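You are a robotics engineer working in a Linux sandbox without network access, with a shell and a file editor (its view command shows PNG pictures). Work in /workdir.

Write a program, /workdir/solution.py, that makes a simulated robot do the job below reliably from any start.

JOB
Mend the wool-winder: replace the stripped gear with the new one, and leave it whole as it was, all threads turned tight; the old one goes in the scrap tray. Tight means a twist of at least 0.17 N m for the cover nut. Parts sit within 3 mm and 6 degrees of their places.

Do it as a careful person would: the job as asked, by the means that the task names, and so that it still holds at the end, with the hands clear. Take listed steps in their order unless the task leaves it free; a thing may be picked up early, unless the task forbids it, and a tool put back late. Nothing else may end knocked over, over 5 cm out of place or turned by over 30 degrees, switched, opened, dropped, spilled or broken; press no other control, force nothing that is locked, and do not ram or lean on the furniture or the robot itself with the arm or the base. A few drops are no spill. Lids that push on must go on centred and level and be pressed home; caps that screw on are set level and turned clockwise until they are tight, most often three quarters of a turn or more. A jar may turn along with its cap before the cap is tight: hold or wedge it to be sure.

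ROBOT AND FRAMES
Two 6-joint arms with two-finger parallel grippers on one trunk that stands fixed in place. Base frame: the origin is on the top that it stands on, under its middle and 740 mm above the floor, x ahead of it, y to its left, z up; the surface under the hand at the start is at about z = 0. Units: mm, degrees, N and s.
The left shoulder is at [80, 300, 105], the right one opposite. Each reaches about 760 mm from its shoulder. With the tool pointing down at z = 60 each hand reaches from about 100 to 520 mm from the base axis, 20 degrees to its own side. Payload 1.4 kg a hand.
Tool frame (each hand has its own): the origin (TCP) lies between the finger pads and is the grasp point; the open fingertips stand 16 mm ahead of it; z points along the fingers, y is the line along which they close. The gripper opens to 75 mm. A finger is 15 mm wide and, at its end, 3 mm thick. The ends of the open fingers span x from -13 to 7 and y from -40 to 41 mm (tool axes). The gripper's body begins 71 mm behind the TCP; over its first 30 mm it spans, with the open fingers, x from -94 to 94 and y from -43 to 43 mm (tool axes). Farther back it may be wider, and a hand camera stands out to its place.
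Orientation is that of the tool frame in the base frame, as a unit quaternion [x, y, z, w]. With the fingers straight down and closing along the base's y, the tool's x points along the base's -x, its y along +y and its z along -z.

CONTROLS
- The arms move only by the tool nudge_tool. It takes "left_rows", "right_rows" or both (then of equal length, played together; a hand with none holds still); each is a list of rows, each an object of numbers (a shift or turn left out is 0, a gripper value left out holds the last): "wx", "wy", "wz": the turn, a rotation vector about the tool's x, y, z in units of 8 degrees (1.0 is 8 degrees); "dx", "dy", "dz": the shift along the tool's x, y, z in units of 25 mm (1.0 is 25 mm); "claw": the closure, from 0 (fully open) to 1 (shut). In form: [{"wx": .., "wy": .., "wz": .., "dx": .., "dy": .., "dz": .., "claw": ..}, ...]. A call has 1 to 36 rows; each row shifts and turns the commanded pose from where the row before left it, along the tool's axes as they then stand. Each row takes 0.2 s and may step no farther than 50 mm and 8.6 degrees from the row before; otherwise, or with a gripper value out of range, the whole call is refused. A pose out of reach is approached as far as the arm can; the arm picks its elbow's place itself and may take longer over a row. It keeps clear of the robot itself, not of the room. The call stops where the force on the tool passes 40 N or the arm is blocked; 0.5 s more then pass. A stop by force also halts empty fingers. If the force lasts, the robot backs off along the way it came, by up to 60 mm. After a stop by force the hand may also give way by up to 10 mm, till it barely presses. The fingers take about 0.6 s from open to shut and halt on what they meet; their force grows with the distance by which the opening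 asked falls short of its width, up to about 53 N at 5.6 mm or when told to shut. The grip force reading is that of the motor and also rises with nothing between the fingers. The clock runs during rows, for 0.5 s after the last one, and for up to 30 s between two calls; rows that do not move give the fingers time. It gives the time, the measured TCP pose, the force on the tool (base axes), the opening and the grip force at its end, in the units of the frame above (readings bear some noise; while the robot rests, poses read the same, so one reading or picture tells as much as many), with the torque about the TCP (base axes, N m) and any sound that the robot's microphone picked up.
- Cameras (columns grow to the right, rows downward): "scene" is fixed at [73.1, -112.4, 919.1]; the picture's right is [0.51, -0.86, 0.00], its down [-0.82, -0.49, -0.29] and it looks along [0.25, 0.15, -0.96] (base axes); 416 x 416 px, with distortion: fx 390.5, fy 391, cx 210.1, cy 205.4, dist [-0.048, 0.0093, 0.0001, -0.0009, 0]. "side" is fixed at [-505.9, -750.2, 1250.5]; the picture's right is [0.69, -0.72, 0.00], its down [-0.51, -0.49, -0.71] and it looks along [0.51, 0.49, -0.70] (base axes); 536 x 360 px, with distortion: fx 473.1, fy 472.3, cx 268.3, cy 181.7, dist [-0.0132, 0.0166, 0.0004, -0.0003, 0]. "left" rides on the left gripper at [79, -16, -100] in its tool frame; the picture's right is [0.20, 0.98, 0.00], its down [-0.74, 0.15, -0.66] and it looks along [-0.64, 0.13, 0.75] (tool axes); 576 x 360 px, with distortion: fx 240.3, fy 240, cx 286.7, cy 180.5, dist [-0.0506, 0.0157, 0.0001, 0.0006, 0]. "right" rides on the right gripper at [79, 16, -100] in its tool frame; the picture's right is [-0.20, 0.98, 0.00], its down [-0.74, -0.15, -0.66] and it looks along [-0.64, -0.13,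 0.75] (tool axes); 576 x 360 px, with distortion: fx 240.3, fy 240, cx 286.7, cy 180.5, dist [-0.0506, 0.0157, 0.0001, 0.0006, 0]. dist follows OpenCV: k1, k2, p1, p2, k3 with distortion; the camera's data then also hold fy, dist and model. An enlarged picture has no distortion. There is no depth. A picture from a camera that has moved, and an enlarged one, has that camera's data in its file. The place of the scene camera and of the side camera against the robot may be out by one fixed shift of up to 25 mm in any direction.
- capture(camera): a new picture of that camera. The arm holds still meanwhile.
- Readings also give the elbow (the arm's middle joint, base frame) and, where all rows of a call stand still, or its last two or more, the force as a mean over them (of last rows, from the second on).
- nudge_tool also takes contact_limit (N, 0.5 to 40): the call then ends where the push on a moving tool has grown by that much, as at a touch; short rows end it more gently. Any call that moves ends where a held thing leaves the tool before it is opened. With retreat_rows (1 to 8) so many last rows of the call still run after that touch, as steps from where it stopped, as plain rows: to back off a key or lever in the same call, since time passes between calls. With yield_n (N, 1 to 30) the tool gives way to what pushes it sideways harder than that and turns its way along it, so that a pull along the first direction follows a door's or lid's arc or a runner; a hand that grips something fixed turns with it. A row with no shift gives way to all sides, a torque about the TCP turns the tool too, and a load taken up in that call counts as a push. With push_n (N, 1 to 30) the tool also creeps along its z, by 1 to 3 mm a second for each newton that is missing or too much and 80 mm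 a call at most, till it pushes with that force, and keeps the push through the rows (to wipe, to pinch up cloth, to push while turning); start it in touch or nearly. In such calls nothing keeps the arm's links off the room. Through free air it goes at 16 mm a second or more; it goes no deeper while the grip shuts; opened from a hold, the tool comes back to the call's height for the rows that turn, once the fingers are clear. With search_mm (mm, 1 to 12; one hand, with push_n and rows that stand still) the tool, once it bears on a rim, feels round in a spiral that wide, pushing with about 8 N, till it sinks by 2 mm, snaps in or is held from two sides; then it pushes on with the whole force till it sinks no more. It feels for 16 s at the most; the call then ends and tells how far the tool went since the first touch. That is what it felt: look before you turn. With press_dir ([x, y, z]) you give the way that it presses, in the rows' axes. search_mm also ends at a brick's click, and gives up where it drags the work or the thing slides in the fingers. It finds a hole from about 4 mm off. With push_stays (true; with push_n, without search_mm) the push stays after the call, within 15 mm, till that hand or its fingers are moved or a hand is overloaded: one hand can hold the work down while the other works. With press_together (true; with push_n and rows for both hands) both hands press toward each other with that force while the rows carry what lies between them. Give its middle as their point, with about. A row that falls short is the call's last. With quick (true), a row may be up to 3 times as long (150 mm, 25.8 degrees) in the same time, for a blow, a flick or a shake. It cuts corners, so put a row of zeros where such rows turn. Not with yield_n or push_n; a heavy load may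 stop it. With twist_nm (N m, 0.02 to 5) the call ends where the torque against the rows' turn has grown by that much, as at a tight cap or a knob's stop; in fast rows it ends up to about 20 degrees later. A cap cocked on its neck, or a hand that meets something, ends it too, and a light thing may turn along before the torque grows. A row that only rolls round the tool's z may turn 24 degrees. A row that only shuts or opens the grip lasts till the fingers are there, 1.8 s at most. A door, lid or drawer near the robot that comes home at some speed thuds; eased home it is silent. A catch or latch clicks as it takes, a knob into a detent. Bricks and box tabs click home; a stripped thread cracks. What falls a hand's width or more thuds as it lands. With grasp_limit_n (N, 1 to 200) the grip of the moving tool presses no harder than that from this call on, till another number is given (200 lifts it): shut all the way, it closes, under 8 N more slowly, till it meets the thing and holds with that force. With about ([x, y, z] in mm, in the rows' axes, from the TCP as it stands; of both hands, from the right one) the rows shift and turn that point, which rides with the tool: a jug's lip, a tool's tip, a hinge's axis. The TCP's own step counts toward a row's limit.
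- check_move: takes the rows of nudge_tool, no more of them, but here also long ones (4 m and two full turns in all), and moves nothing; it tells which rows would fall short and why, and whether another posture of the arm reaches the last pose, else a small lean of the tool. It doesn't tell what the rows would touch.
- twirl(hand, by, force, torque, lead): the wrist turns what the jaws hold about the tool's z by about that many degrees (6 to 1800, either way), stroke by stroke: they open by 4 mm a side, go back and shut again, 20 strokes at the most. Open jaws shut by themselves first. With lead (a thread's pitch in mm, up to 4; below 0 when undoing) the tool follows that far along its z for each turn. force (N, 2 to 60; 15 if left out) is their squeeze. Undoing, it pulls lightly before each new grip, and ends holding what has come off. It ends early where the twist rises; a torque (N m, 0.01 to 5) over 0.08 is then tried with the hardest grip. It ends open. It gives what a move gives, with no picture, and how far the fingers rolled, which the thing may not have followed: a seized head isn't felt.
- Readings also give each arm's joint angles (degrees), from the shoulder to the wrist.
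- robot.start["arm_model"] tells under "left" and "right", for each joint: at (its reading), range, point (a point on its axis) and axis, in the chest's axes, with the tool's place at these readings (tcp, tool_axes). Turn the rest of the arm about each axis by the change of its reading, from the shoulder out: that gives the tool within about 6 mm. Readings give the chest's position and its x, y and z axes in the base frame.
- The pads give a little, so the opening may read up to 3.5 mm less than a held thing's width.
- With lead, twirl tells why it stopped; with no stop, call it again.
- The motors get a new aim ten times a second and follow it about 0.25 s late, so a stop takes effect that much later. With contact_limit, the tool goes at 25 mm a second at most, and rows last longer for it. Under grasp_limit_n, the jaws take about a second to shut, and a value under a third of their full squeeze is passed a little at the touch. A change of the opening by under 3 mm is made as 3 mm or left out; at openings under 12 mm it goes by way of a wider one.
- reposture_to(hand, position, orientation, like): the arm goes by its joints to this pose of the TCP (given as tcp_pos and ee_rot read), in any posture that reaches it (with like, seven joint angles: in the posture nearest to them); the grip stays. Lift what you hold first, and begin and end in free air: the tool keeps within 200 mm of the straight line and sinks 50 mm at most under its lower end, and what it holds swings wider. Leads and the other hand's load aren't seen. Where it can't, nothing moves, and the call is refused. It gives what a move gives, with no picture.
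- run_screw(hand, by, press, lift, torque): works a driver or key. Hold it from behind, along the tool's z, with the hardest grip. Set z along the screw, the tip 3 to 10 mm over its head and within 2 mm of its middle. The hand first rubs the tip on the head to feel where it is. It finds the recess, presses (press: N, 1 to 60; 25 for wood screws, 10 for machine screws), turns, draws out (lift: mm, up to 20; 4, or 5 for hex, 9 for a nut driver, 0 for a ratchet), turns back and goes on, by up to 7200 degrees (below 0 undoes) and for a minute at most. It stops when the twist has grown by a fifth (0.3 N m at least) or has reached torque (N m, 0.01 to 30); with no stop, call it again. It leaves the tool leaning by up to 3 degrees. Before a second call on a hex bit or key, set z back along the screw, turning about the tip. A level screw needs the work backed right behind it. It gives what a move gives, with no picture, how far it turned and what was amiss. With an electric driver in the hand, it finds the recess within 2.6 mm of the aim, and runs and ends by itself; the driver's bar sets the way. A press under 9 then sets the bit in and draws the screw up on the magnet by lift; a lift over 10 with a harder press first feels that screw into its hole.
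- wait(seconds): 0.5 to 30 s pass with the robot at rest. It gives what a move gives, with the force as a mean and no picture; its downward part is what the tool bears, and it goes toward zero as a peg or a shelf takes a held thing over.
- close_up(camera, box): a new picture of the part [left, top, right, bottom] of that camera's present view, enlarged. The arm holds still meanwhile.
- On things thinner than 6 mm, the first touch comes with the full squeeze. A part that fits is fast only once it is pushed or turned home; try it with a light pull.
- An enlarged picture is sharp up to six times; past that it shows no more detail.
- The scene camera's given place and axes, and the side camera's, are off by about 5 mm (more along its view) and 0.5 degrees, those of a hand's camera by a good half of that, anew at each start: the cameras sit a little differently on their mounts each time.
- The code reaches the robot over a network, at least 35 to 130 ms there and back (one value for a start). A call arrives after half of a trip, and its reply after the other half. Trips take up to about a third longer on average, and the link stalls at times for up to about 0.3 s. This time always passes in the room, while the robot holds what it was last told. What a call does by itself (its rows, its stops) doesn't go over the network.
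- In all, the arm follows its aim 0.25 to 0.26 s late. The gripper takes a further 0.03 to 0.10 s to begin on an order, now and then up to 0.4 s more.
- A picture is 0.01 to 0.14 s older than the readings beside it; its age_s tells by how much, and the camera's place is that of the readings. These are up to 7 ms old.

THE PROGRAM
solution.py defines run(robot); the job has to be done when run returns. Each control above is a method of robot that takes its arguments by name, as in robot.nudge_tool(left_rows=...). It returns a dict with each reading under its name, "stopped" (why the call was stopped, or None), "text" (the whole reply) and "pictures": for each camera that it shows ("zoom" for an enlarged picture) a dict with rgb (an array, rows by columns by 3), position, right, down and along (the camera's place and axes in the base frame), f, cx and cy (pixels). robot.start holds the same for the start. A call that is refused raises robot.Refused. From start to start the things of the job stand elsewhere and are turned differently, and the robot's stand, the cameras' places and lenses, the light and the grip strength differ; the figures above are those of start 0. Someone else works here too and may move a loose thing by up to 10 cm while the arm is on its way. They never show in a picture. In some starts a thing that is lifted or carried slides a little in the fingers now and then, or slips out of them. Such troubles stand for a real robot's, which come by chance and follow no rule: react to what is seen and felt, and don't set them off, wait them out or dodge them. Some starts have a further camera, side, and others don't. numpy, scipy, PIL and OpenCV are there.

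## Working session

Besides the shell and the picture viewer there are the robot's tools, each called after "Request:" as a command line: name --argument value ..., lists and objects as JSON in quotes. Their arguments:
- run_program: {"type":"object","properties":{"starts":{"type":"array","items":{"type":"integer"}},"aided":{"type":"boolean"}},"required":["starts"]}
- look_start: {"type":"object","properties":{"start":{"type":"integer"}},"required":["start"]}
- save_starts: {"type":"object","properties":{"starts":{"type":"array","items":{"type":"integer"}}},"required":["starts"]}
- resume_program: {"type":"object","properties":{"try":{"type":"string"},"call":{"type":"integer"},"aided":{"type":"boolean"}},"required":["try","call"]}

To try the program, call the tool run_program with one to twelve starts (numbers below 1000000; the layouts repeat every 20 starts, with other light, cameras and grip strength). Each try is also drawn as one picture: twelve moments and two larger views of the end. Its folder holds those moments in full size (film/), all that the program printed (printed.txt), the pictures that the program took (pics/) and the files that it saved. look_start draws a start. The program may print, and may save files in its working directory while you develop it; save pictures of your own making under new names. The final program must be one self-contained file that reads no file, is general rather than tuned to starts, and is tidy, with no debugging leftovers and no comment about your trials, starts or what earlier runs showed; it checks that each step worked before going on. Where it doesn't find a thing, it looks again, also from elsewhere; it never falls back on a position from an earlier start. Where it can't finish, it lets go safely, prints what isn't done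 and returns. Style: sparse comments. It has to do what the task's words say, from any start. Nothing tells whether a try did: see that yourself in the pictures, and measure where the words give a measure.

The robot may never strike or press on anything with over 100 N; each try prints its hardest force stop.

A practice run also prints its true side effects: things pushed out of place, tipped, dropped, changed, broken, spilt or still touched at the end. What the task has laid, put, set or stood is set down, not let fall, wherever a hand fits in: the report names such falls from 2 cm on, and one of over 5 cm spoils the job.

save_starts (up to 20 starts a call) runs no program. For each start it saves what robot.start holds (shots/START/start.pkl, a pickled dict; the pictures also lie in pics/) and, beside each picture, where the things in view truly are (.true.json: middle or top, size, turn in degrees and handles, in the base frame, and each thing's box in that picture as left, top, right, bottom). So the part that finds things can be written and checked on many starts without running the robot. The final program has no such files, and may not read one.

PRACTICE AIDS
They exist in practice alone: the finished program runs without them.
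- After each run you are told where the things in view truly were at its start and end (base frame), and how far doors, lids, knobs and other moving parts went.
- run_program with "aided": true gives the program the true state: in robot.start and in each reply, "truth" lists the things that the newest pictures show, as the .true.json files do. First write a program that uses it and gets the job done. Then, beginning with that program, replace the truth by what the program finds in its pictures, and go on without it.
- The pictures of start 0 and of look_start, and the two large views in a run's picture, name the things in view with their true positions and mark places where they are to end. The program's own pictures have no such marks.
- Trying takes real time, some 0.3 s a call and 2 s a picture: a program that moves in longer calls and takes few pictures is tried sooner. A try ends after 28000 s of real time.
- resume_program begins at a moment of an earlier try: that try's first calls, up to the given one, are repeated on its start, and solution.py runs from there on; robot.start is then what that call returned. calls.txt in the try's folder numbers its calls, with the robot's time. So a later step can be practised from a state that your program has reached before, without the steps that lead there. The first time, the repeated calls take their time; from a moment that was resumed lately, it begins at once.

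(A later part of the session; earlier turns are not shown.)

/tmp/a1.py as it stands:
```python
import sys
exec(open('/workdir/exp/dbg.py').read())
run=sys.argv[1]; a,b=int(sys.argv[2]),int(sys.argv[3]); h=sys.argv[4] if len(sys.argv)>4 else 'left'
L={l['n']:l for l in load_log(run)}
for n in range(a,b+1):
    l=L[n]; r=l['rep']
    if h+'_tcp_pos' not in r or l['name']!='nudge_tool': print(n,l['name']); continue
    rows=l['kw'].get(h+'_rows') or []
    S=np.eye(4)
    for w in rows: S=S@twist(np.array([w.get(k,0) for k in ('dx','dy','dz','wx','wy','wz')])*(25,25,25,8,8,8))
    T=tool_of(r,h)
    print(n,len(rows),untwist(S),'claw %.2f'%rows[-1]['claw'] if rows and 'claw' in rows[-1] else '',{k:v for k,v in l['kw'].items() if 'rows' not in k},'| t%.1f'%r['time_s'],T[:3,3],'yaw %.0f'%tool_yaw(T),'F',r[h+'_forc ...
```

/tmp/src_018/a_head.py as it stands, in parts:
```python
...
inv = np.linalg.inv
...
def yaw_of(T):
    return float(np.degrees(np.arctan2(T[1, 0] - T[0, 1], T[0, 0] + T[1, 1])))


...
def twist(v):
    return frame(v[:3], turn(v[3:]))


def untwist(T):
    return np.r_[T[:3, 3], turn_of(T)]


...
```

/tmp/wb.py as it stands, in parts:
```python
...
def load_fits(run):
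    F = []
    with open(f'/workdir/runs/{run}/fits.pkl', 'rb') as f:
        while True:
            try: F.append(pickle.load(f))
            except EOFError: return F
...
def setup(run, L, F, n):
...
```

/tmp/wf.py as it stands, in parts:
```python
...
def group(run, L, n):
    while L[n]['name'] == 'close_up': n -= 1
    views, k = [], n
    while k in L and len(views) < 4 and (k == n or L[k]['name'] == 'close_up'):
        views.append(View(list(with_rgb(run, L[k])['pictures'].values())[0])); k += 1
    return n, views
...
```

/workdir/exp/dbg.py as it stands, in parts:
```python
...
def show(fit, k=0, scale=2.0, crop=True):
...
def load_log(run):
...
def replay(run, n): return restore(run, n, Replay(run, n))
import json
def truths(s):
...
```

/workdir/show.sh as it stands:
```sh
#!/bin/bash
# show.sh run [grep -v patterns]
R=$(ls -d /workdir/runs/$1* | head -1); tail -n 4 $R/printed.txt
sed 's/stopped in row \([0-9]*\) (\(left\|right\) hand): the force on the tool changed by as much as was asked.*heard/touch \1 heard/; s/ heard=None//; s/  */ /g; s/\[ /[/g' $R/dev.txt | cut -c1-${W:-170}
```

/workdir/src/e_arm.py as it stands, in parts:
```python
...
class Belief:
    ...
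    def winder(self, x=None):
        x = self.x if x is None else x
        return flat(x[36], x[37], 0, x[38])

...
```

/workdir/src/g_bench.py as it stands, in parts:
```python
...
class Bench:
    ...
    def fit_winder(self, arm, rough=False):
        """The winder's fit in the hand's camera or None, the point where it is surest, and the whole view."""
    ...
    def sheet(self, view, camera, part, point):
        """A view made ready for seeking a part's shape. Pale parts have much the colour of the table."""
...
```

```bash
cd /workdir && W=170 ./show.sh 019_start109 | sed -n '/seat 3.1 7.3/,$p' | grep -v "checkpoint\|touch\|truth cover nut\|winder left\|winder base" | head -60; for d in runs/018_start* runs/019_start*; do echo -n "$(basename $d): "; awk '/===== lay_on cover/{f=1} /===== screw_on/{f=0} f' $d/dev.txt | grep "offer\|lower\|seat " | awk '/offer/{o=$0} /lower/{if(o!=""){print o; o=""}; l=$0} /seat /{print l; print $0}' | sed 's/  */ /g; s/\[ /[/g; s/\] \[[^]]*\] \(True\|False\)/] \1/; s/offer [0-9.]* /o/' | tr '\n' ' '; echo; done
```

```text
 seat 3.1 7.3 4.7
SETBACK the cover is not in its seat 
 truth gear cover [272.0, 211.0, 56.0] -91.0 5 [38.0, 75.0]
 winder tries ['0.57', '0.57', '0.57'] 1430
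 sight 864 cover 0.82 691 [0.29 -0.59 5.82 2.11 -4.42 -0.62] (274.9 210.0 47.2 yaw -91.4 tilt 4.9)
===== lay_on cover n 864 t 1240 15:53:07
 seat 2.0 7.8 4.9
 at grasp [-0.94 -0.23 0.51 -0.08 -0.15 -0.01] [1.5 0.4 -0.1]
 sight 881 cover 0.79 674 [0.21 -0.55 0.23 0.16 0.04 -0. ] (273.8 210.0 69.5 yaw -91.6 tilt 4.9)
 sight 885 cover 0.83 673 [-0.19 -0.33 -0.51 -0.03 -0.11 -0.3 ] (368.4 169.7 24.4 yaw -91.6 tilt 0.3)
 lower [0.79 0.08 0.95] [-0.01 0.06 -0.29] [0.6 1. -0.1] True
 sight 892 cover 0.82 726 [0.44 -0.38 -0.02 -0.3 0.02 0.03] (369.2 170.4 6.9 yaw -91.9 tilt 0.4)
 truth gear cover [368.0, 171.0, 16.0] -92.0 0 [6.0, 25.0]
 spot cover 16 0.60 (365.1 168.5 6.0 yaw -95.6 tilt 0.0) was (369.2 170.4 6.9 yaw -91.9 tilt 0.4)
 sight 899 cover 0.83 682 [0.71 0.32 -0.33 -0.29 0.08 0.01] (369.5 169.6 6.6 yaw -91.9 tilt 0.7)
 sight 904 cover 0.82 735 [-1.69 0.28 -0.23 0.25 -0.08 0.21] (369.8 171.3 6.4 yaw -91.7 tilt 0.4)
 at grasp [-0.32 0.1 0.12 -0.03 -0.14 -0.14] [2.7 0.1 1.3]
 sight 914 cover 0.83 673 [-0.12 -0.17 0.61 0.1 -0.08 -0.24] (369.8 170.9 21.0 yaw -91.8 tilt 0.3)
 sight 925 cover 0.79 670 [-0.04 -0.67 -0.33 -0.13 0.1 0.1 ] (276.1 210.0 67.6 yaw -90.9 tilt 0.3)
 offer 68.4 [0.18 0.46 -0.82 -0.28 0.08 -0.05]
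 sight 937 cover 0.78 670 [0.15 0.02 -0.04 0.04 0.08 0.09] (275.2 210.2 59.0 yaw -90.8 tilt 0.4)
 offer 58.9 [-0.09 -0.43 0.15 0.34 -0.08 0.09]
 lower [-1.28 0.3 14.2 ] [0.07 -0.29 0.21] [0.5 -0.6 1.8] True
 lower [-1.18 0.6 13.72] [0.18 -0.53 0.33] [-0.2 -0.2 0.3] True
 winder tries ['0.42', '0.38', '0.38'] 1153
SETBACK the cover is not in its seat 
 truth gear cover [274.0, 211.0, 49.0] -91.0 0 [39.0, 58.0]
 winder tries ['0.46', '0.38', '0.38'] 1244
 sight 964 cover 0.83 708 [-0.27 0.56 -1. -0.3 0.16 0.01] (275.6 210.4 40.4 yaw -91.2 tilt 0.3)
===== lay_on cover n 964 t 1320 15:56:24
 seat 0.6 1.0 0.3
===== screw_on cover nut n 964 t 1320 15:56:24
 spot cover nut 16 0.99 (280.3 377.6 6.0 yaw 24.6 tilt 0.0) was (278.7 378.0 8.3 yaw 24.6 tilt 0.4)
 sight 968 cover nut 0.79 130 [-1.61 -0.41 1.81 -0. 0.43 0.94] (279.0 376.5 7.8 yaw 25.5 tilt 0.4)
 sight 971 cover nut 0.83 184 [0.49 0.74 1.07 0.08 0.05 -0.12] (279.1 377.4 8.9 yaw 25.4 tilt 0.5)
 at grasp [0.08 0.02 0.07 0.01 -0.05 -0.1 ] [0.1 0.2 -0.2]
 sight 977 cover nut 0.88 103 [0.19 0.07 -0.24 0.13 -1.12 0.31] (279.2 377.7 23.7 yaw 25.6 tilt 0.7)
SETBACK the hand has no room to turn the cover nut 
 sight 983 cover nut 0.88 103 [0.05 0.18 -0.03 0.21 -0.87 0.19] (279.0 378.9 27.0 yaw 29.8 tilt 1.3)
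 lower [-0.02 -1.17 2.84] [-0.02 0.12 0.33] [0.4 0.6 0.5] True
 lower [0.27 -1.47 2.94] [-0.02 0.13 0.33] [0. -0.3 1.3] True
 sight 989 cover nut 0.81 184 [-0.39 1.09 0.3 -0. 0.15 -0.35] (279.3 377.2 9.2 yaw 29.8 tilt 0.3)
===== screw_on cover nut n 995 t 1351 15:57:35
 spot cover nut 16 0.99 (282.6 377.9 6.0 yaw 29.8 tilt 0.0) was (279.3 377.2 9.2 yaw 29.8 tilt 0.3)
 sight 999 cover nut 0.78 120 [-2.64 0.42 2.89 0.04 0.06 0.53] (280.1 376.9 8.9 yaw 30.4 tilt 0.1)
 sight 1002 cover nut 0.82 184 [0.07 0.24 0.16 -0.03 0.18 -0.85] (280.1 377.2 9.0 yaw 29.5 tilt 0.2)
 at grasp [0.43 0.18 -0.21 -0.07 -0.01 0.08] [0.9 -0.2 -0.8]
 sight 1011 cover nut 0.88 103 [0.38 0.17 -0. 0.09 -1.13 0.75] (282.3 377.8 24.5 yaw 30.1 tilt 0.8)
SETBACK the hand has no room to turn the cover nut 
 sight 1017 cover nut 0.87 103 [-0.09 -0.23 -0.07 0.1 -0.9 0.26] (279.3 378.2 24.2 yaw 30.7 tilt 1.2)
 lower [-0.05 -0.11 3.53] [-0.18 0.23 0.11] [-0.3 -0.5 1.6] True
 lower [-0.35 0.09 3.52] [-0.18 0.22 0.11] [0. -0.2 -0.4] True
 sight 1023 cover nut 0.81 184 [-0.62 -0.05 -0.39 -0.12 0.2 -1.19] (279.0 377.6 9.1 yaw 29.2 tilt 0.5)
===== screw_on cover nut n 1029 t 1384 15:58:46
 spot cover nut 16 0.99 (281.7 378.3 6.0 yaw 29.2 tilt 0.0) was (279.0 377.6 9.1 yaw 29.2 tilt 0.5)
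 sight 1033 cover nut 0.81 120 [-1.19 -0.13 0.48 0.89 0.32 5.89] (280.7 377.6 6.5 yaw 35.1 tilt 0.9)
 sight 1036 cover nut 0.82 184 [-0.65 0.07 1.94 -0.43 0.1 -4.86] (280.2 377.2 8.4 yaw 30.2 tilt 0.6)
 at grasp [0.59 0.52 0.16 0.14 -0.13 0.06] [0.9 -0.1 -0.1]
 sight 1045 cover nut 0.87 124 [-0.01 -0.35 0.23 -0.13 -0.9 -0.92] (281.0 377.1 25.2 yaw 29.3 tilt 0.6)
SETBACK the hand has no room to turn the cover nut 
018_start25:  o[0.08 -0.3 0.1 0.03 -0.02 0.02]  lower [-0.8 0.5 0.34] [-0.04 -0.02 -0.17] True  seat 0.6 -0.0 0.5 
018_start44:  o[-0.4 -0.26 -0.53 0.03 -0.08 -0.2 ]  lower [0.08 1.02 0.29] [-0.25 -0.28 0.03] True  seat 1.0 0.2 0.1 
018_start46:  o[0.22 0.08 -0.4 -0.09 -0.03 -0.02]  lower [0.12 -0.26 0.08] [0.23 0.31 -0.15] True  seat 0.5 0.1 0.1 
018_start47:  o[0.09 -0.37 -0.2 0.11 -0.02 0.03]  lower [-0.44 -0.08 -0.04] [0.19 -0.03 0.02] True  seat 0.5 -0.2 0.3 
018_start48:  o[0.51 -0.35 0.22 -0.27 -0.34 -0.07]  lower [-1.13 -0.25 -0.56] [-0.37 -0. -0.08] False  seat 1.1 -1.1 0.3 
018_start49:  o[-0.33 0.08 0.8 -0.12 -0.34 0.04]  lower [-0.7 -0.52 -0.6 ] [0.07 -0.34 0.07] True  seat 1.5 0.0 0.1 
018_start50:  o[0.3 -0.46 0.47 0.09 -0.09 -0.08]  lower [0.51 0.86 -0.25] [0.02 -0.25 0.05] True  seat 1.0 0.1 0.2 
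018_start54:  o[-0.23 0.52 0.21 0.14 0.02 -0.01]  lower [-0.47 -0.12 -0.04] [0.03 -0.15 -0.11] True  seat 0.3 -0.1 0.1 
018_start55:  o[-0.14 -0.11 -0.79 0.06 -0.3 0.08]  lower [-0.95 0.75 0.2 ] [-0.2 -0.36 0.04] True  seat 1.0 -0.3 0.3 
018_start56:  o[0.06 -0.19 0.36 0.1 -0.08 0.01]  lower [-0.53 -0.01 0.25] [-0.07 0.07 -0.32] False  seat 0.6 -0.2 0.3 
018_start57:  o[-0.2 -0.18 -0.84 -0.04 -0.21 -0.12]  lower [0.47 0.66 0.92] [-0.01 0.16 -0.05] False  seat 1.1 0.4 0.2 
018_start58:  o[0.07 -0.5 0.16 0.08 0.22 0.04]  lower [0.31 -0.06 0.19] [0.1 -0.16 0.22] False  seat 0.8 -0.1 0.2 
019_start100:  o[0.28 0.14 -0.5 0.25 -0.01 0.12]  lower [-1.16 0.26 0.14] [-0.04 -0.14 0.04] True  seat 1.2 0.1 0.4 
019_start101:  o[-0.42 -0.1 -0.42 -0.14 -0.19 -0.07]  lower [-0.12 -1.33 -0.26] [0.27 -0.18 -0.29] True  seat 1.3 -0.2 0.3 
019_start102: 
019_start103: 
019_start104:  o[-0.28 0.45 -0.28 0. 0.15 -0.09]  lower [-0.82 0.47 0.18] [-0.18 -0.19 0.19] True  seat 1.4 -0.1 0.3 
019_start105:  o[0.03 0.19 -0.08 0.09 0.03 0.09]  lower [0.77 1.08 0.04] [0.1 -0.03 0.19] True  seat 1.2 0.2 0.3 
019_start106:  o[-0.07 -0.06 0.76 0.05 0.33 0.09]  lower [-0.52 0.27 -0.3 ] [-0.12 -0.15 0.12] True  seat 0.4 -0.2 0.2 
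019_start107:  o[-0.29 -0.04 -0.26 0.03 -0.04 -0.01]  o[-0.54 0.23 -0.34 -0.07 0.08 0.07]  lower [-0.09 -0.39 -0.21] [0.08 0.07 0.06] False  seat 0.3 -0.2 0.2 
019_start108: 
019_start109:  o[-0.06 -0.05 -0.91 0.17 0.01 -0.3 ]  lower [-0.97 -0.89 13.12] [-0.45 0.61 -0.38] True  seat 3.1 7.3 4.7  lower [-0.97 -0.89 13.12] [-0.45 0.61 -0.38] True SETBACK the cover is not in its seat   lower [-0.97 -0.89 13.12] [-0.45 0.61 -0.38] True  seat 2.0 7.8 4.9  o[-0.09 -0.43 0.15 0.34 -0.08 0.09]  lower [-1.18 0.6 13.72] [0.18 -0.53 0.33] True SETBACK the cover is not in its seat   lower [-1.18 0.6 13.72] [0.18 -0.53 0.33] True  seat 0.6 1.0 0.3 
019_start110:  o[0.5 -0.85 0.19 -0.18 0.1 0.02]  lower [0.47 0.74 0.32] [-0.14 0.02 0.22] False  seat 1.4 -0.1 0.2 
019_start111:  o[0.87 -0.04 0.14 0.28 0.09 0.03]  o[0.55 0.08 1.68 -0.02 0.03 -0.33]  o[-0.31 0.16 0.12 0.07 0.08 0.2 ]  o[0.2 -0.43 -0.25 -0.05 0.05 0.23]  o[0.37 -0.26 -0.13 -0.04 0.13 -0.19]  o[-0.22 -0.3 0.09 -0.03 -0.24 -0.15]  o[-0.11 0.37 -0.76 0.09 0.13 -0.01]  lower [0.07 -0.51 -0.29] [0.03 -0.19 -0.15] True  seat 0.8 -0.1 0.1 
```

```bash
cd /workdir && W=150 ./show.sh 019_start111 | awk '/===== lay_on cover/{f=1} /===== screw_on/{f=0} f' | grep -v "checkpoint\|touch\|truth cover nut" | head -130
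```

```text
===== lay_on cover n 715 t 1148 15:46:06
 spot cover 16 0.60 (335.0 -27.8 6.0 yaw -76.9 tilt 0.0) was (335.0 -25.2 8.9 yaw -77.2 tilt 0.1)
 sight 721 cover 0.85 599 [-0.46 0.49 -0.07 0.17 -0.17 0.13] (335.4 -24.6 8.9 yaw -77.0 tilt 0.3)
 sight 726 cover 0.83 746 [-1.01 0.19 -0.21 -0.25 0.15 -0. ] (335.3 -23.6 8.6 yaw -77.0 tilt 0.2)
 at grasp [-0.58 -0.44 -0.12 0.22 -0.08 -0.1 ] [1. -1. 0.2]
 sight 737 cover 0.82 683 [0.07 -0.31 1.29 -0.04 -0.12 -0.11] (334.6 -23.9 24.4 yaw -77.0 tilt 0.3)
 winder left 0.73 375 [0.83 -0.47 0.4 0.37 -0.05 -0.45] play [0.54 0.32 -0.18] (286.4 176.7 0.0 yaw -122.2 tilt 0.0)
 sight 749 cover 0.75 681 [-0.15 -0.13 0.05 0.05 0.2 0.26] (295.7 189.3 68.8 yaw -122.1 tilt 0.3)
 offer 68.4 [-0.64 1.18 0.43 0.08 0.28 0.18]
 winder left 0.72 357 [-0.38 -0.61 -0.16 -0.44 -0.08 -0.62] play [0.24 -0.52 -0.03] (286.4 176.7 0.0 yaw -122.2 tilt 0.0)
 sight 757 cover 0.74 681 [0.23 -0.4 -0.2 0.02 0.13 0.15] (293.9 188.2 58.3 yaw -122.1 tilt 0.1)
 offer 58.9 [1.28 0.2 -0.6 0.08 0.07 0.15]
 winder left 0.75 366 [0.14 -1.07 -0.14 -0.55 -0.13 -0.66] play [0.76 -0.38 -0.08] (286.4 176.7 0.0 yaw -122.2 tilt 0.0)
 sight 767 cover 0.78 681 [-0.08 0.22 0.64 -0.12 0.01 0.07] (295.2 189.4 59.5 yaw -122.2 tilt 0.1)
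 offer 58.9 [-0.42 0.7 0.63 -0.08 -0.02 0.03]
 winder left 0.61 362 [0.85 -2.38 0.84 0.16 0.08 0.12] play [1.69 -0.42 -0.54] (286.4 176.7 0.0 yaw -122.2 tilt 0.0)
 sight 779 cover 0.76 681 [-0.31 0.3 -0.6 0.1 0.12 0.21] (295.8 189.4 58.3 yaw -122.2 tilt 0.2)
 offer 58.9 [-0.65 1.18 -0.55 0.16 0.14 0.05]
 winder left 0.64 366 [0.25 -2.01 0.66 0.27 0.21 0.29] play [1.21 -0.73 -0.38] (286.4 176.7 0.0 yaw -122.2 tilt 0.0)
 sight 791 cover 0.71 681 [0.05 0.23 -0.09 0.12 0.02 0.18] (293.9 188.7 59.0 yaw -122.2 tilt 0.3)
 offer 58.9 [0.87 -0.04 0.14 0.28 0.09 0.03]
 lower [-1.19 0.03 16.35] [-0.01 -0.28 0.16] [-0.8 0.8 -0.8] True
 lower [-1.19 0.03 16.35] [-0.01 -0.28 0.16] [-2.7 0.5 0.2] True
 winder left 0.61 353 [-0.53 -0.28 -0.18 0.31 0.02 -0.25] play [-0.08 -0.44 0.18] (286.4 176.7 0.0 yaw -122.2 tilt 0.0)
 sight 805 cover 0.68 679 [0.76 0.38 0.55 -0.14 0.09 -0.07] (293.0 189.3 69.0 yaw -122.2 tilt 0.0)
 offer 68.4 [0.83 -1.14 0.56 -0.04 -0.01 0.07]
 winder left 0.63 359 [0.54 -1.45 0.42 0.3 0.12 0.18] play [1.02 -0.28 -0.23] (286.4 176.7 0.0 yaw -122.2 tilt 0.0)
 sight 817 cover 0.72 679 [-0.57 0.16 -0.35 -0.13 0.14 0.16] (296.0 189.9 58.7 yaw -122.3 tilt 0.1)
 offer 58.9 [-1.16 1.08 -0.16 -0.11 -0.07 -0.02]
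 winder tries ['0.59', '0.59', '0.60'] 345
 winder left 0.59 345 [0.1 -0.79 0.16 0.17 -0.09 0.06] play [0.53 -0.17 -0.09] (286.4 176.7 0.0 yaw -122.2 tilt 0.0)
 sight 829 cover 0.72 679 [-0.29 -0.21 -0.4 0.09 0.21 0.19] (293.8 188.6 58.9 yaw -122.1 tilt 0.1)
 offer 58.9 [1.11 -0.07 0.02 -0.13 0.02 0.17]
 winder left 0.65 363 [-0.16 -1.18 0.51 0.26 -0.03 0.12] play [0.68 -0.52 -0.32] (286.4 176.7 0.0 yaw -122.2 tilt 0.0)
 sight 839 cover 0.73 679 [-0.3 0.15 -0.05 0.07 -0.03 0.15] (295.0 188.8 58.9 yaw -122.1 tilt 0.2)
 offer 58.9 [0.3 0.81 0.02 0.2 0.07 0.12]
 winder left 0.64 369 [-0.27 -0.91 0.09 0.44 0.03 0.21] play [0.41 -0.49 0.02] (286.4 176.7 0.0 yaw -122.2 tilt 0.0)
 sight 849 cover 0.74 679 [0.76 0.01 0.25 -0.07 -0.11 -0.35] (294.2 189.0 60.6 yaw -122.6 tilt 0.0)
 offer 58.9 [0.55 0.08 1.68 -0.02 0.03 -0.33]
 lower [0.03 -0.3 16.83] [0.17 -0.06 -0.03] [0. 0.7 -0.6] True
 lower [-0.44 -0.71 16.83] [0.04 -0.14 -0.03] [-1.6 1.1 -0.3] True
 winder left 0.62 358 [0.51 -0.38 0.41 0.39 0.06 0.03] play [0.37 0.16 -0.18] (286.4 176.7 0.0 yaw -122.2 tilt 0.0)
 sight 863 cover 0.68 679 [0.09 -0.01 -0. -0.03 0.11 0.08] (294.1 190.3 68.6 yaw -122.3 tilt 0.3)
 offer 68.4 [-0.5 -0.7 0.18 -0.02 0.29 -0.08]
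 winder left 0.65 372 [0.01 -0.81 0.22 0.37 0.1 0.14] play [0.44 -0.34 -0.07] (286.4 176.8 0.0 yaw -122.2 tilt 0.0)
 sight 875 cover 0.72 681 [0.01 0.03 -0.02 0.05 -0. -0.01] (294.6 189.1 58.5 yaw -122.5 tilt 0.2)
 offer 58.9 [0.23 0.41 -0.39 0.1 0.16 -0.27]
 winder left 0.63 376 [-0.02 -0.71 0.3 0.48 0.07 0.09] play [0.37 -0.3 -0.11] (286.4 176.8 0.0 yaw -122.2 tilt 0.0)
 sight 885 cover 0.72 681 [0.03 -0.04 -0.05 -0.05 0.01 0.03] (293.8 189.8 58.6 yaw -122.4 tilt 0.1)
 offer 58.9 [0.04 -0.69 -0.26 -0.07 0.1 -0.17]
 winder left 0.64 377 [0.35 -0.55 0.57 0.38 -0.13 -0.01] play [0.53 0.09 -0.34] (286.4 176.8 0.0 yaw -122.2 tilt 0.0)
 sight 894 cover 0.71 681 [-0.63 0.65 0.26 -0.02 0.05 0.08] (294.7 189.7 59.0 yaw -122.0 tilt 0.1)
 offer 58.9 [-0.31 0.16 0.12 0.07 0.08 0.2 ]
 lower [0.34 1.36 16.19] [-0.08 -0.14 0.03] [-1.2 -0.1 -0.8] True
 lower [0.34 1.36 16.19] [-0.08 -0.14 0.03] [-0.9 1. -1.1] True
SETBACK the cover does not go onto its peg 
 truth winder base [291.0, 166.0, 52.0] -125.0 0 [6.0, 97.0]
 truth gear cover [297.0, 180.0, 66.0] -125.0 0 [56.0, 75.0]
 winder tries ['0.38', '0.38', '0.38'] 1035
 winder tries ['0.30', '0.30', '0.30'] 965
 survey 0.66 (287.5 172.9 0.0 yaw -125.2 tilt 0.0)
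 winder tries ['0.37', '0.37'] 1248
 winder tries ['0.36', '0.37'] 965
 winder left 0.36 965 [-0.97 -0.32 -6.19 4.44 1.99 3.22] play [0.12 -0.01 3.19] (287.0 176.4 0.0 yaw -122.4 tilt 0.0)
 winder tries ['0.41', '0.39', '0.39'] 1481
 winder tries ['0.30', '0.29', '0.07'] 1153
 candidates [('0.68', array([302.4 , 188.72, 9. ])), ('0.67', array([320.93, 327.38, 9. ])), ('0.65', array([326.34, 327.7 , 8.71])), ('0.63', array([
 shapes [('1.01', '(295.9 190.1 54.7 yaw -122.0 tilt 37.0)', '37'), ('0.94', '(295.7 190.4 53.7 yaw -123.0 tilt 28.1)', '28'), ('0.89', '(293.7 186.2 
 sight 946 cover 0.82 655 [-0.17 1.33 0.77 2.9 1.39 -1.14] (296.5 190.0 56.1 yaw -122.6 tilt 39.9)
 truth gear cover [293.0, 182.0, 59.0] -125.0 39 [38.0, 79.0]
 fetch left pitch 0 (283.9 197.0 73.3 yaw -32.6 tilt 39.9) 9.5
 sight 952 cover 0.80 748 [0.05 0.91 -0.58 -0.61 -0.33 -0.17] (297.4 189.3 56.2 yaw -122.9 tilt 39.3)
 at grasp [-0.35 -0.12 0.67 -0.03 0.35 -0.16] [-0.2 -0.4 1.2]
 sight 960 cover 0.79 677 [-0.6 0.3 -0.13 -0.37 0.21 0.12] (295.6 190.7 74.5 yaw -122.6 tilt 38.2)
 sight 964 cover 0.78 676 [0.16 0.21 -0.2 -0.01 0.09 0.04] (266.0 -38.4 25.6 yaw -122.8 tilt 1.0)
 lower [-1.12 -0.23 4.2 ] [0.2 -0.06 0.01] [-0.7 0.3 -0.8] True
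 lower [0.03 0.12 3.99] [0.06 -0.14 0.12] [1. -1.6 -1.7] True
 sight 972 cover 0.77 741 [0.16 -0.1 0.8 0.07 -0.2 0.05] (262.9 -37.0 10.8 yaw -122.5 tilt 0.2)
 truth gear cover [257.0, -46.0, 16.0] -125.0 0 [6.0, 25.0]
===== lay_on cover n 973 t 1344 15:54:25
 spot cover 16 0.50 (263.6 -41.8 6.0 yaw -120.3 tilt 0.0) was (262.9 -37.0 10.8 yaw -122.5 tilt 0.2)
 sight 979 cover 0.81 692 [1.56 -0.27 -1.43 -0.43 -0.3 -0.04] (261.9 -38.2 9.4 yaw -122.5 tilt 0.5)
 sight 984 cover 0.76 750 [-1.92 0.46 0.33 0.38 0.16 0.19] (263.3 -36.8 9.7 yaw -122.3 tilt 0.2)
 at grasp [0.18 -0.33 0.6 -0.14 0.12 0.13] [-0.5 1.6 0.5]
 sight 993 cover 0.78 680 [-0.25 -0.63 0.17 0.19 0.03 -0.08] (264.3 -35.0 25.0 yaw -122.3 tilt 0.4)
 winder left 0.61 355 [-0.01 -1.07 0.15 0.08 0.07 0.36] play [0.06 -0.03 -0.07] (286.3 177.0 0.0 yaw -122.1 tilt 0.0)
 sight 1002 cover 0.73 681 [0.43 0.05 -0.07 -0.08 0.23 0.32] (294.6 188.8 65.0 yaw -122.0 tilt 0.4)
 offer 68.4 [0.59 0.75 -3.42 -0.34 0.17 0.06]
 winder left 0.60 347 [0.48 -0.52 -0.02 0.11 -0.01 -0.1 ] play [0.32 0.07 0.04] (286.0 176.9 0.0 yaw -122.1 tilt 0.0)
 sight 1014 cover 0.71 676 [0.23 -0.26 0.35 -0.06 0.02 0.15] (294.1 188.9 60.1 yaw -121.8 tilt 0.2)
 offer 58.9 [0.56 0.49 1.21 -0.12 -0.16 0.37]
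 winder left 0.64 376 [0.09 -0.37 0.18 0.26 0.1 0.03] play [0.16 -0.11 -0.05] (285.8 177.0 0.0 yaw -122.1 tilt 0.0)
 sight 1025 cover 0.73 677 [-0.32 0.3 -0.37 -0.03 -0.05 0.08] (293.4 189.8 58.7 yaw -121.9 tilt 0.1)
 offer 58.9 [0.2 -0.43 -0.25 -0.05 0.05 0.23]
 lower [-0.61 0.53 16.59] [0.09 -0.05 0.17] [-0.6 0.6 -0.1] True
 lower [-0.42 0.74 16.5 ] [0.09 -0.05 0.17] [-0.2 0.1 0.4] True
 winder tries ['0.60', '0.59', '0.59'] 353
 winder left 0.60 353 [-0.69 -0.09 0.16 0.16 -0.05 0.15] play [-0.18 -0.37 -0.08] (285.9 177.1 0.0 yaw -122.1 tilt 0.0)
 sight 1036 cover 0.70 676 [-0.03 -0.02 -0. -0.01 0.11 0.07] (293.7 189.0 68.3 yaw -122.3 tilt 0.2)
 offer 68.4 [0.84 0.28 -0.15 0.09 -0.22 -0.21]
 winder left 0.65 371 [-0.35 -0.13 -0.31 0.17 -0.11 -0.05] play [-0.02 -0.15 0.22] (285.9 177.2 0.0 yaw -122.1 tilt 0.0)
 sight 1045 cover 0.72 678 [0.01 0.02 -0.01 0.04 -0.02 -0.01] (293.5 189.8 58.8 yaw -122.3 tilt 0.1)
 offer 58.9 [0.37 -0.26 -0.13 -0.04 0.13 -0.19]
 lower [0.16 -0.31 16.82] [0.06 -0.09 -0.17] [-0.8 0.2 0. ] True
 lower [0.33 -0.01 16.82] [0.06 -0.09 -0.06] [-0.3 0.9 -0.6] True
 winder left 0.61 351 [-0.61 -0.11 0.04 0.12 -0.1 0.07] play [-0.13 -0.33 -0.01] (285.9 177.3 0.0 yaw -122.1 tilt 0.0)
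 sight 1055 cover 0.69 678 [0.02 -0.02 0.01 -0.02 0.05 0.05] (293.8 189.7 66.9 yaw -121.9 tilt 0.2)
 offer 68.4 [0.34 0. -1.53 0.03 0.22 0.22]
 winder tries ['0.60', '0.58', '0.59'] 349
 winder left 0.60 349 [-0.45 0.19 0.25 0.16 0.13 0.05] play [-0.35 -0.26 -0.11] (286.0 177.3 0.0 yaw -122.1 tilt 0.0)
 sight 1063 cover 0.71 678 [-0.15 -0.22 -0.45 0.21 -0.08 0.04] (293.8 190.4 59.0 yaw -122.3 tilt 0.2)
 offer 58.9 [-0.22 -0.3 0.09 -0.03 -0.24 -0.15]
 lower [0.06 0.35 16.73] [-0.1 0.22 -0.05] [-1.6 0.6 -0.7] True
 lower [-0.04 0.45 16.72] [-0.13 0.11 -0.05] [1.5 0.1 -0.5] True
SETBACK the cover does not go onto its peg 
 truth winder base [291.0, 166.0, 52.0] -125.0 0 [6.0, 97.0]
 truth gear cover [297.0, 180.0, 66.0] -125.0 0 [56.0, 76.0]
 sight 1072 cover 0.78 678 [-0.59 -0.04 -0.01 0.01 -0.28 -0.32] (262.6 -25.5 25.3 yaw -122.5 tilt 0.3)
 lower [0.29 0.04 0.52] [0.17 -0.06 0.12] [-0.6 0.7 -0.7] True
 sight 1079 cover 0.76 750 [0.19 0.02 0.3 0.1 -0.37 0.02] (263.0 -25.1 6.8 yaw -122.0 tilt 0.2)
 truth gear cover [258.0, -34.0, 16.0] -124.0 0 [6.0, 25.0]
 winder left 0.74 1194 [-0.42 2.64 -0.11 0.07 -0.02 0.06] play [-1.49 0.59 0.12] (286.1 177.3 0.0 yaw -122.1 tilt 0.0)
===== lay_on cover n 1085 t 1419 15:58:13
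 spot cover 16 0.49 (262.9 -24.2 6.0 yaw -121.0 tilt 0.0) was (263.0 -25.1 6.8 yaw -122.0 tilt 0.2)
 sight 1091 cover 0.81 674 [-0.56 -1.49 -1.21 -0.58 0.08 0.11] (262.0 -23.8 5.6 yaw -121.9 tilt 0.5)
 sight 1096 cover 0.77 750 [-0.43 0.25 0.56 0.44 -0.05 0.03] (262.5 -23.6 6.2 yaw -121.9 tilt 0.2)
 at grasp [-0.12 -0.27 0.14 0.21 -0.33 -0.04] [1.9 -2.9 5. ]
 sight 1104 cover 0.77 683 [-0.34 0.01 0.7 0.55 0.02 0.52] (262.5 -24.1 20.3 yaw -121.4 tilt 0.6)
 winder left 0.72 361 [0.58 1.66 -0.05 0.27 -0.03 -0.62] play [-0.85 1. 0.1 ] (286.2 177.3 0.0 yaw -122.1 tilt 0.0)
 sight 1116 cover 0.75 673 [0.05 0.46 -1.36 2.25 -0.02 0.22] (294.8 190.1 67.6 yaw -121.8 tilt 2.3)
```

```bash
cd /workdir && cat /tmp/wf.py; cat /tmp/wb.py; python3 /tmp/a1.py 019_start111 738 780 | cut -c1-60 | grep -v close_up | tr '\n' ';'
```

```text
# winder fits at given runs/calls: python3 wf.py run:n,n   (n = call number of any picture of the group)
exec(open('/workdir/exp/dbg.py').read())
def group(run, L, n):
    while L[n]['name'] == 'close_up': n -= 1
    views, k = [], n
    while k in L and len(views) < 4 and (k == n or L[k]['name'] == 'close_up'):
        views.append(View(list(with_rgb(run, L[k])['pictures'].values())[0])); k += 1
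    return n, views
def job_at(run, L, n):
    cks = sorted(int(f[-8:-4]) for f in glob.glob(f'/workdir/runs/{run}/ck_*.pkl'))
    F = []
    with open(f'/workdir/runs/{run}/fits.pkl', 'rb') as f:
        while True:
            try: F.append(pickle.load(f))
            except EOFError: break
    job = restore(run, min([c for c in cks if c >= n] or cks[-1:]), types.SimpleNamespace(n=n, t=0))
    k = n - 1
    while L[k]['name'] != 'nudge_tool': k -= 1
    for a in job.arms: a.note(L[k]['rep'])
    return job
if __name__ == '__main__':
    ims = []
    for a in sys.argv[1:]:
        run, ns = a.split(':'); L = {l['n']: l for l in load_log(run)}
        for n in map(int, ns.split(',')):
            n, views = group(run, L, n); job = job_at(run, L, n); arm = job.left
            arm.look = lambda *a, **k: views; arm.read = views[0].T @ inv(arm.mount)
            keep = []; F_ = Fit
            def Fit(*a, **k): keep.append(F_(*a, **k)); return keep[-1]
            job.fit_winder(arm); Fit = F_; f = keep[0]
            print(run, n, len(views), '%.2f' % f.match, f.count, ['%d:%.2f/%d' % (s, f.match_of(f.solid == s), (f.outline & (f.solid == s)).sum()) for s in np.unique(f.solid)])
            ims += [show(f, k, 1.6, False) for k in range(len(f.probes))]
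    sheet(ims)
# batch of winder fits: python3 wb.py tag step runs...
exec(open('/tmp/wf.py').read().split("if __name__")[0])
say = lambda *a, **k: None
def load_fits(run):
    F = []
    with open(f'/workdir/runs/{run}/fits.pkl', 'rb') as f:
        while True:
            try: F.append(pickle.load(f))
            except EOFError: return F
def cases(run, L):
    out = []
    for n, l in L.items():
        if l['name'] == 'capture' and l['kw']['camera'] == 'left' and n + 1 in L and L[n + 1]['name'] == 'close_up' and n > 60:
            out.append(n)
    return out
def setup(run, L, F, n):
    job = job_at(run, L, n); fresh = true_job(0); job.base.solids = fresh.base.solids
    for a, b in zip(job.parts, fresh.parts): a.solids = b.solids
    f = min(F, key=lambda f: abs(f['n'] - n)); W = job.belief.winder(); arm = job.left
    for a in job.arms: a.held = None
    for p, T in zip(job.parts, f['poses']):
        S = inv(W @ p.seat) @ T
        if p is job.base: continue
        if norm((T - f['tools'][0][0])[:2, 3]) < 6 and f['tools'][0][1] < p.width + 3 and arm.width < p.width + 3 and S[2, 3] > 8: p.holder, p.T = arm, inv(f['tools'][0][0]) @ T
        elif norm(S[:2, 3]) < 4 and S[2, 3] < 8 and p is not job.tray: p.holder, p.T = 'winder', p.seat @ flat(0, 0, max(0, S[2, 3]) * (p in job.nuts), yaw_of(S) * (p.period < 360))
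        else: p.holder, p.T = None, T
    return job
if __name__ == '__main__':
  out = []
  for run in sys.argv[3:]:
    L = {l['n']: l for l in load_log(run)}; F = load_fits(run)
    for n in cases(run, L)[::int(sys.argv[2])]:
        n, views = group(run, L, n); job = setup(run, L, F, n); arm = job.left
        if norm((arm.pose() - job.belief.winder())[:2, 3]) > 140: continue
        arm.look = lambda *a, **k: views; arm.read = views[0].T @ inv(arm.mount)
        keep = []; F_ = Fit
        def Fit(*a, **k):
            keep.append(F_(*a, **k)); keep[-1].real = keep[-1].match; keep[-1].match = 1; return keep[-1]
        _, c, _ = job.fit_winder(arm); Fit = F_; f = keep[0]
        gap = untwist(inv(job.belief.winder() @ frame(c)) @ arm.camera() @ f.T @ frame(c))
        out.append((run, n, f.real, f.match_of(f.outline), f.count, gap))
        for v in L.values():
            for p in v['rep'].get('pictures', {}).values(): p.pop('rgb', None)
  pickle.dump(out, open('/tmp/wb_%s.pkl' % sys.argv[1], 'wb'))
  m = np.array([o[2] for o in out]); print(sys.argv[1], len(m), np.percentile(m, [0, 5, 10, 25, 50, 75]), 'gap rms', np.sqrt(np.median(np.array([o[5] for o in out]) ** 2, 0)))
738 15 [-11.49 215.77 -51.97  -0.8   -0.8   45.2 ]  {} | t11;739 1 [-0.45  1.08  0.37  0.07 -0.09  0.25]  {} | t1173.4 [2;740 1 [-0.2  -0.32 -0.21  0.21 -0.01  0.02]  {} | t1174.3 [2;741 1 [ 0.65 -0.5   0.47 -0.08  0.2   0.03]  {} | t1175.2 [2;742 1 [-0.75  0.29 -0.3  -0.18 -0.13  0.03]  {} | t1175.9 [2;743 capture;750 2 [ 1.43 -0.43  9.91  0.28  0.08  0.18]  {} | t1178.2 [2;751 capture;758 2 [ 0.14  1.33 -0.63  0.06  0.08  0.14]  {} | t1180.9 [2;759 1 [ 0.69 -0.18 -0.19  0.1  -0.02  0.02]  {} | t1181.6 [2;760 1 [-0.39 -0.16 -0.06  0.02  0.12  0.02]  {} | t1182.4 [2;761 capture;768 2 [ 0.74 -0.45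  0.61 -0.01 -0.08  0.04]  {} | t1184.8 [2;769 1 [-0.47 -0.63 -0.74  0.05  0.03  0.06]  {} | t1185.7 [2;770 1 [ 0.63 -0.12  0.42  0.05  0.03 -0.05]  {} | t1186.5 [2;771 1 [-0.2   0.63 -1.08 -0.21 -0.01 -0.08]  {} | t1187.5 [2;772 1 [ 0.49 -0.5   0.63 -0.2  -0.01  0.06]  {} | t1188.3 [2;773 capture;780 2 [ 1.1  -0.61 -0.61  0.14  0.16  0.05]  {} | t1190.6 [2;
```

```bash
cd /workdir && cat > /tmp/wf2.py <<'E'
exec(open('/tmp/wb.py').read().split("if __name__")[0].replace("""exec(open('/tmp/wf.py').read().split(""", "#") if False else open('/tmp/wf.py').read().split("if __name__")[0])
exec('\n'.join(open('/tmp/wb.py').read().split('\n')[2:]).split("if __name__")[0])
def refit(run, L, F, n, shift=(0,0,0,0,0,0)):
    global Fit
    n, views = group(run, L, n); job = setup(run, L, F, n); arm = job.left
    arm.look = lambda *a, **k: views; arm.read = views[0].T @ inv(arm.mount)
    W = job.belief.winder() @ twist(np.array(shift, float)); job.belief.x[36:] = W[0,3], W[1,3], yaw_of(W)
    keep = []; F_ = Fit
    def Fit(*a, **k):
        keep.append(F_(*a, **k)); keep[-1].real = keep[-1].match; keep[-1].match = 1; return keep[-1]
    _, c, _ = job.fit_winder(arm); Fit = F_
    return job, keep[0], c
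if __name__ == '__main__':
    ims = []
    for a in sys.argv[1:]:
        run, ns = a.split(':'); L = {l['n']: l for l in load_log(run)}; F = load_fits(run)
        for n in map(int, ns.split(',')):
            for dy in (-3, 3, 0):
                job, f, c = refit(run, L, F, n, (0, dy, 0, 0, 0, 0))
                cov = [g for g in F if g['name'] == 'cover' and 0 < g['n'] - n < 8]
                print(run, n, dy, '%.2f' % f.real, f.count, untwist(inv(f.T @ job.cover.seat) @ cov[0]['T']) if cov else '', np.sqrt(np.diag(inv(f.info))))
            ims += [show(f, k, 1.6, False) for k in range(len(f.probes))]
    sheet(ims)
E
python3 /tmp/wf2.py 019_start111:773
```

```text
Traceback (most recent call last):
  File "/tmp/wf2.py", line 19, in <module>
    job, f, c = refit(run, L, F, n, (0, dy, 0, 0, 0, 0))
                ~~~~~^^^^^^^^^^^^^^^^^^^^^^^^^^^^^^^^^^^
  File "/tmp/wf2.py", line 5, in refit
    n, views = group(run, L, n); job = setup(run, L, F, n); arm = job.left
                                       ~~~~~^^^^^^^^^^^^^^
  File "<string>", line 15, in setup
  File "<string>", line 16, in job_at
  File "harness", line 41, in restore
AttributeError: Can't get attribute 'Clumsy' on <module 'sol_dev'>
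```

View /workdir/pics/m.png

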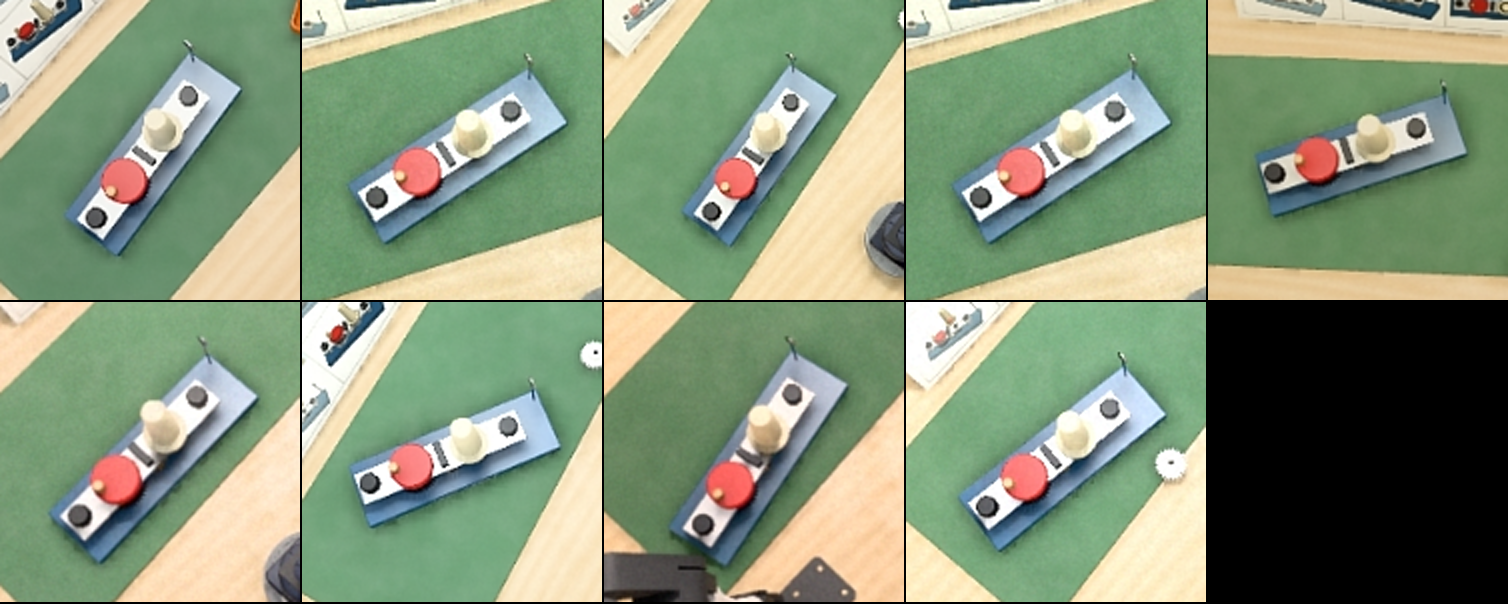

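```bash
cd /workdir && sed -i 's/^import json$/class Clumsy(Job): pass\nimport json/' exp/dbg.py && python3 /tmp/wf2.py 019_start111:773
```

```text
019_start111 773 -3 0.63 360 [-1.03  1.45 19.19 -0.29 -0.24 -0.31] [0.15 0.08 0.09 0.19 0.08 0.06]
019_start111 773 3 0.63 361 [-0.4   1.39 19.3  -0.21  0.02 -0.25] [0.15 0.08 0.08 0.19 0.08 0.06]
019_start111 773 0 0.63 359 [-0.62  1.43 19.26 -0.26 -0.07 -0.27] [0.15 0.08 0.08 0.19 0.08 0.06]
```

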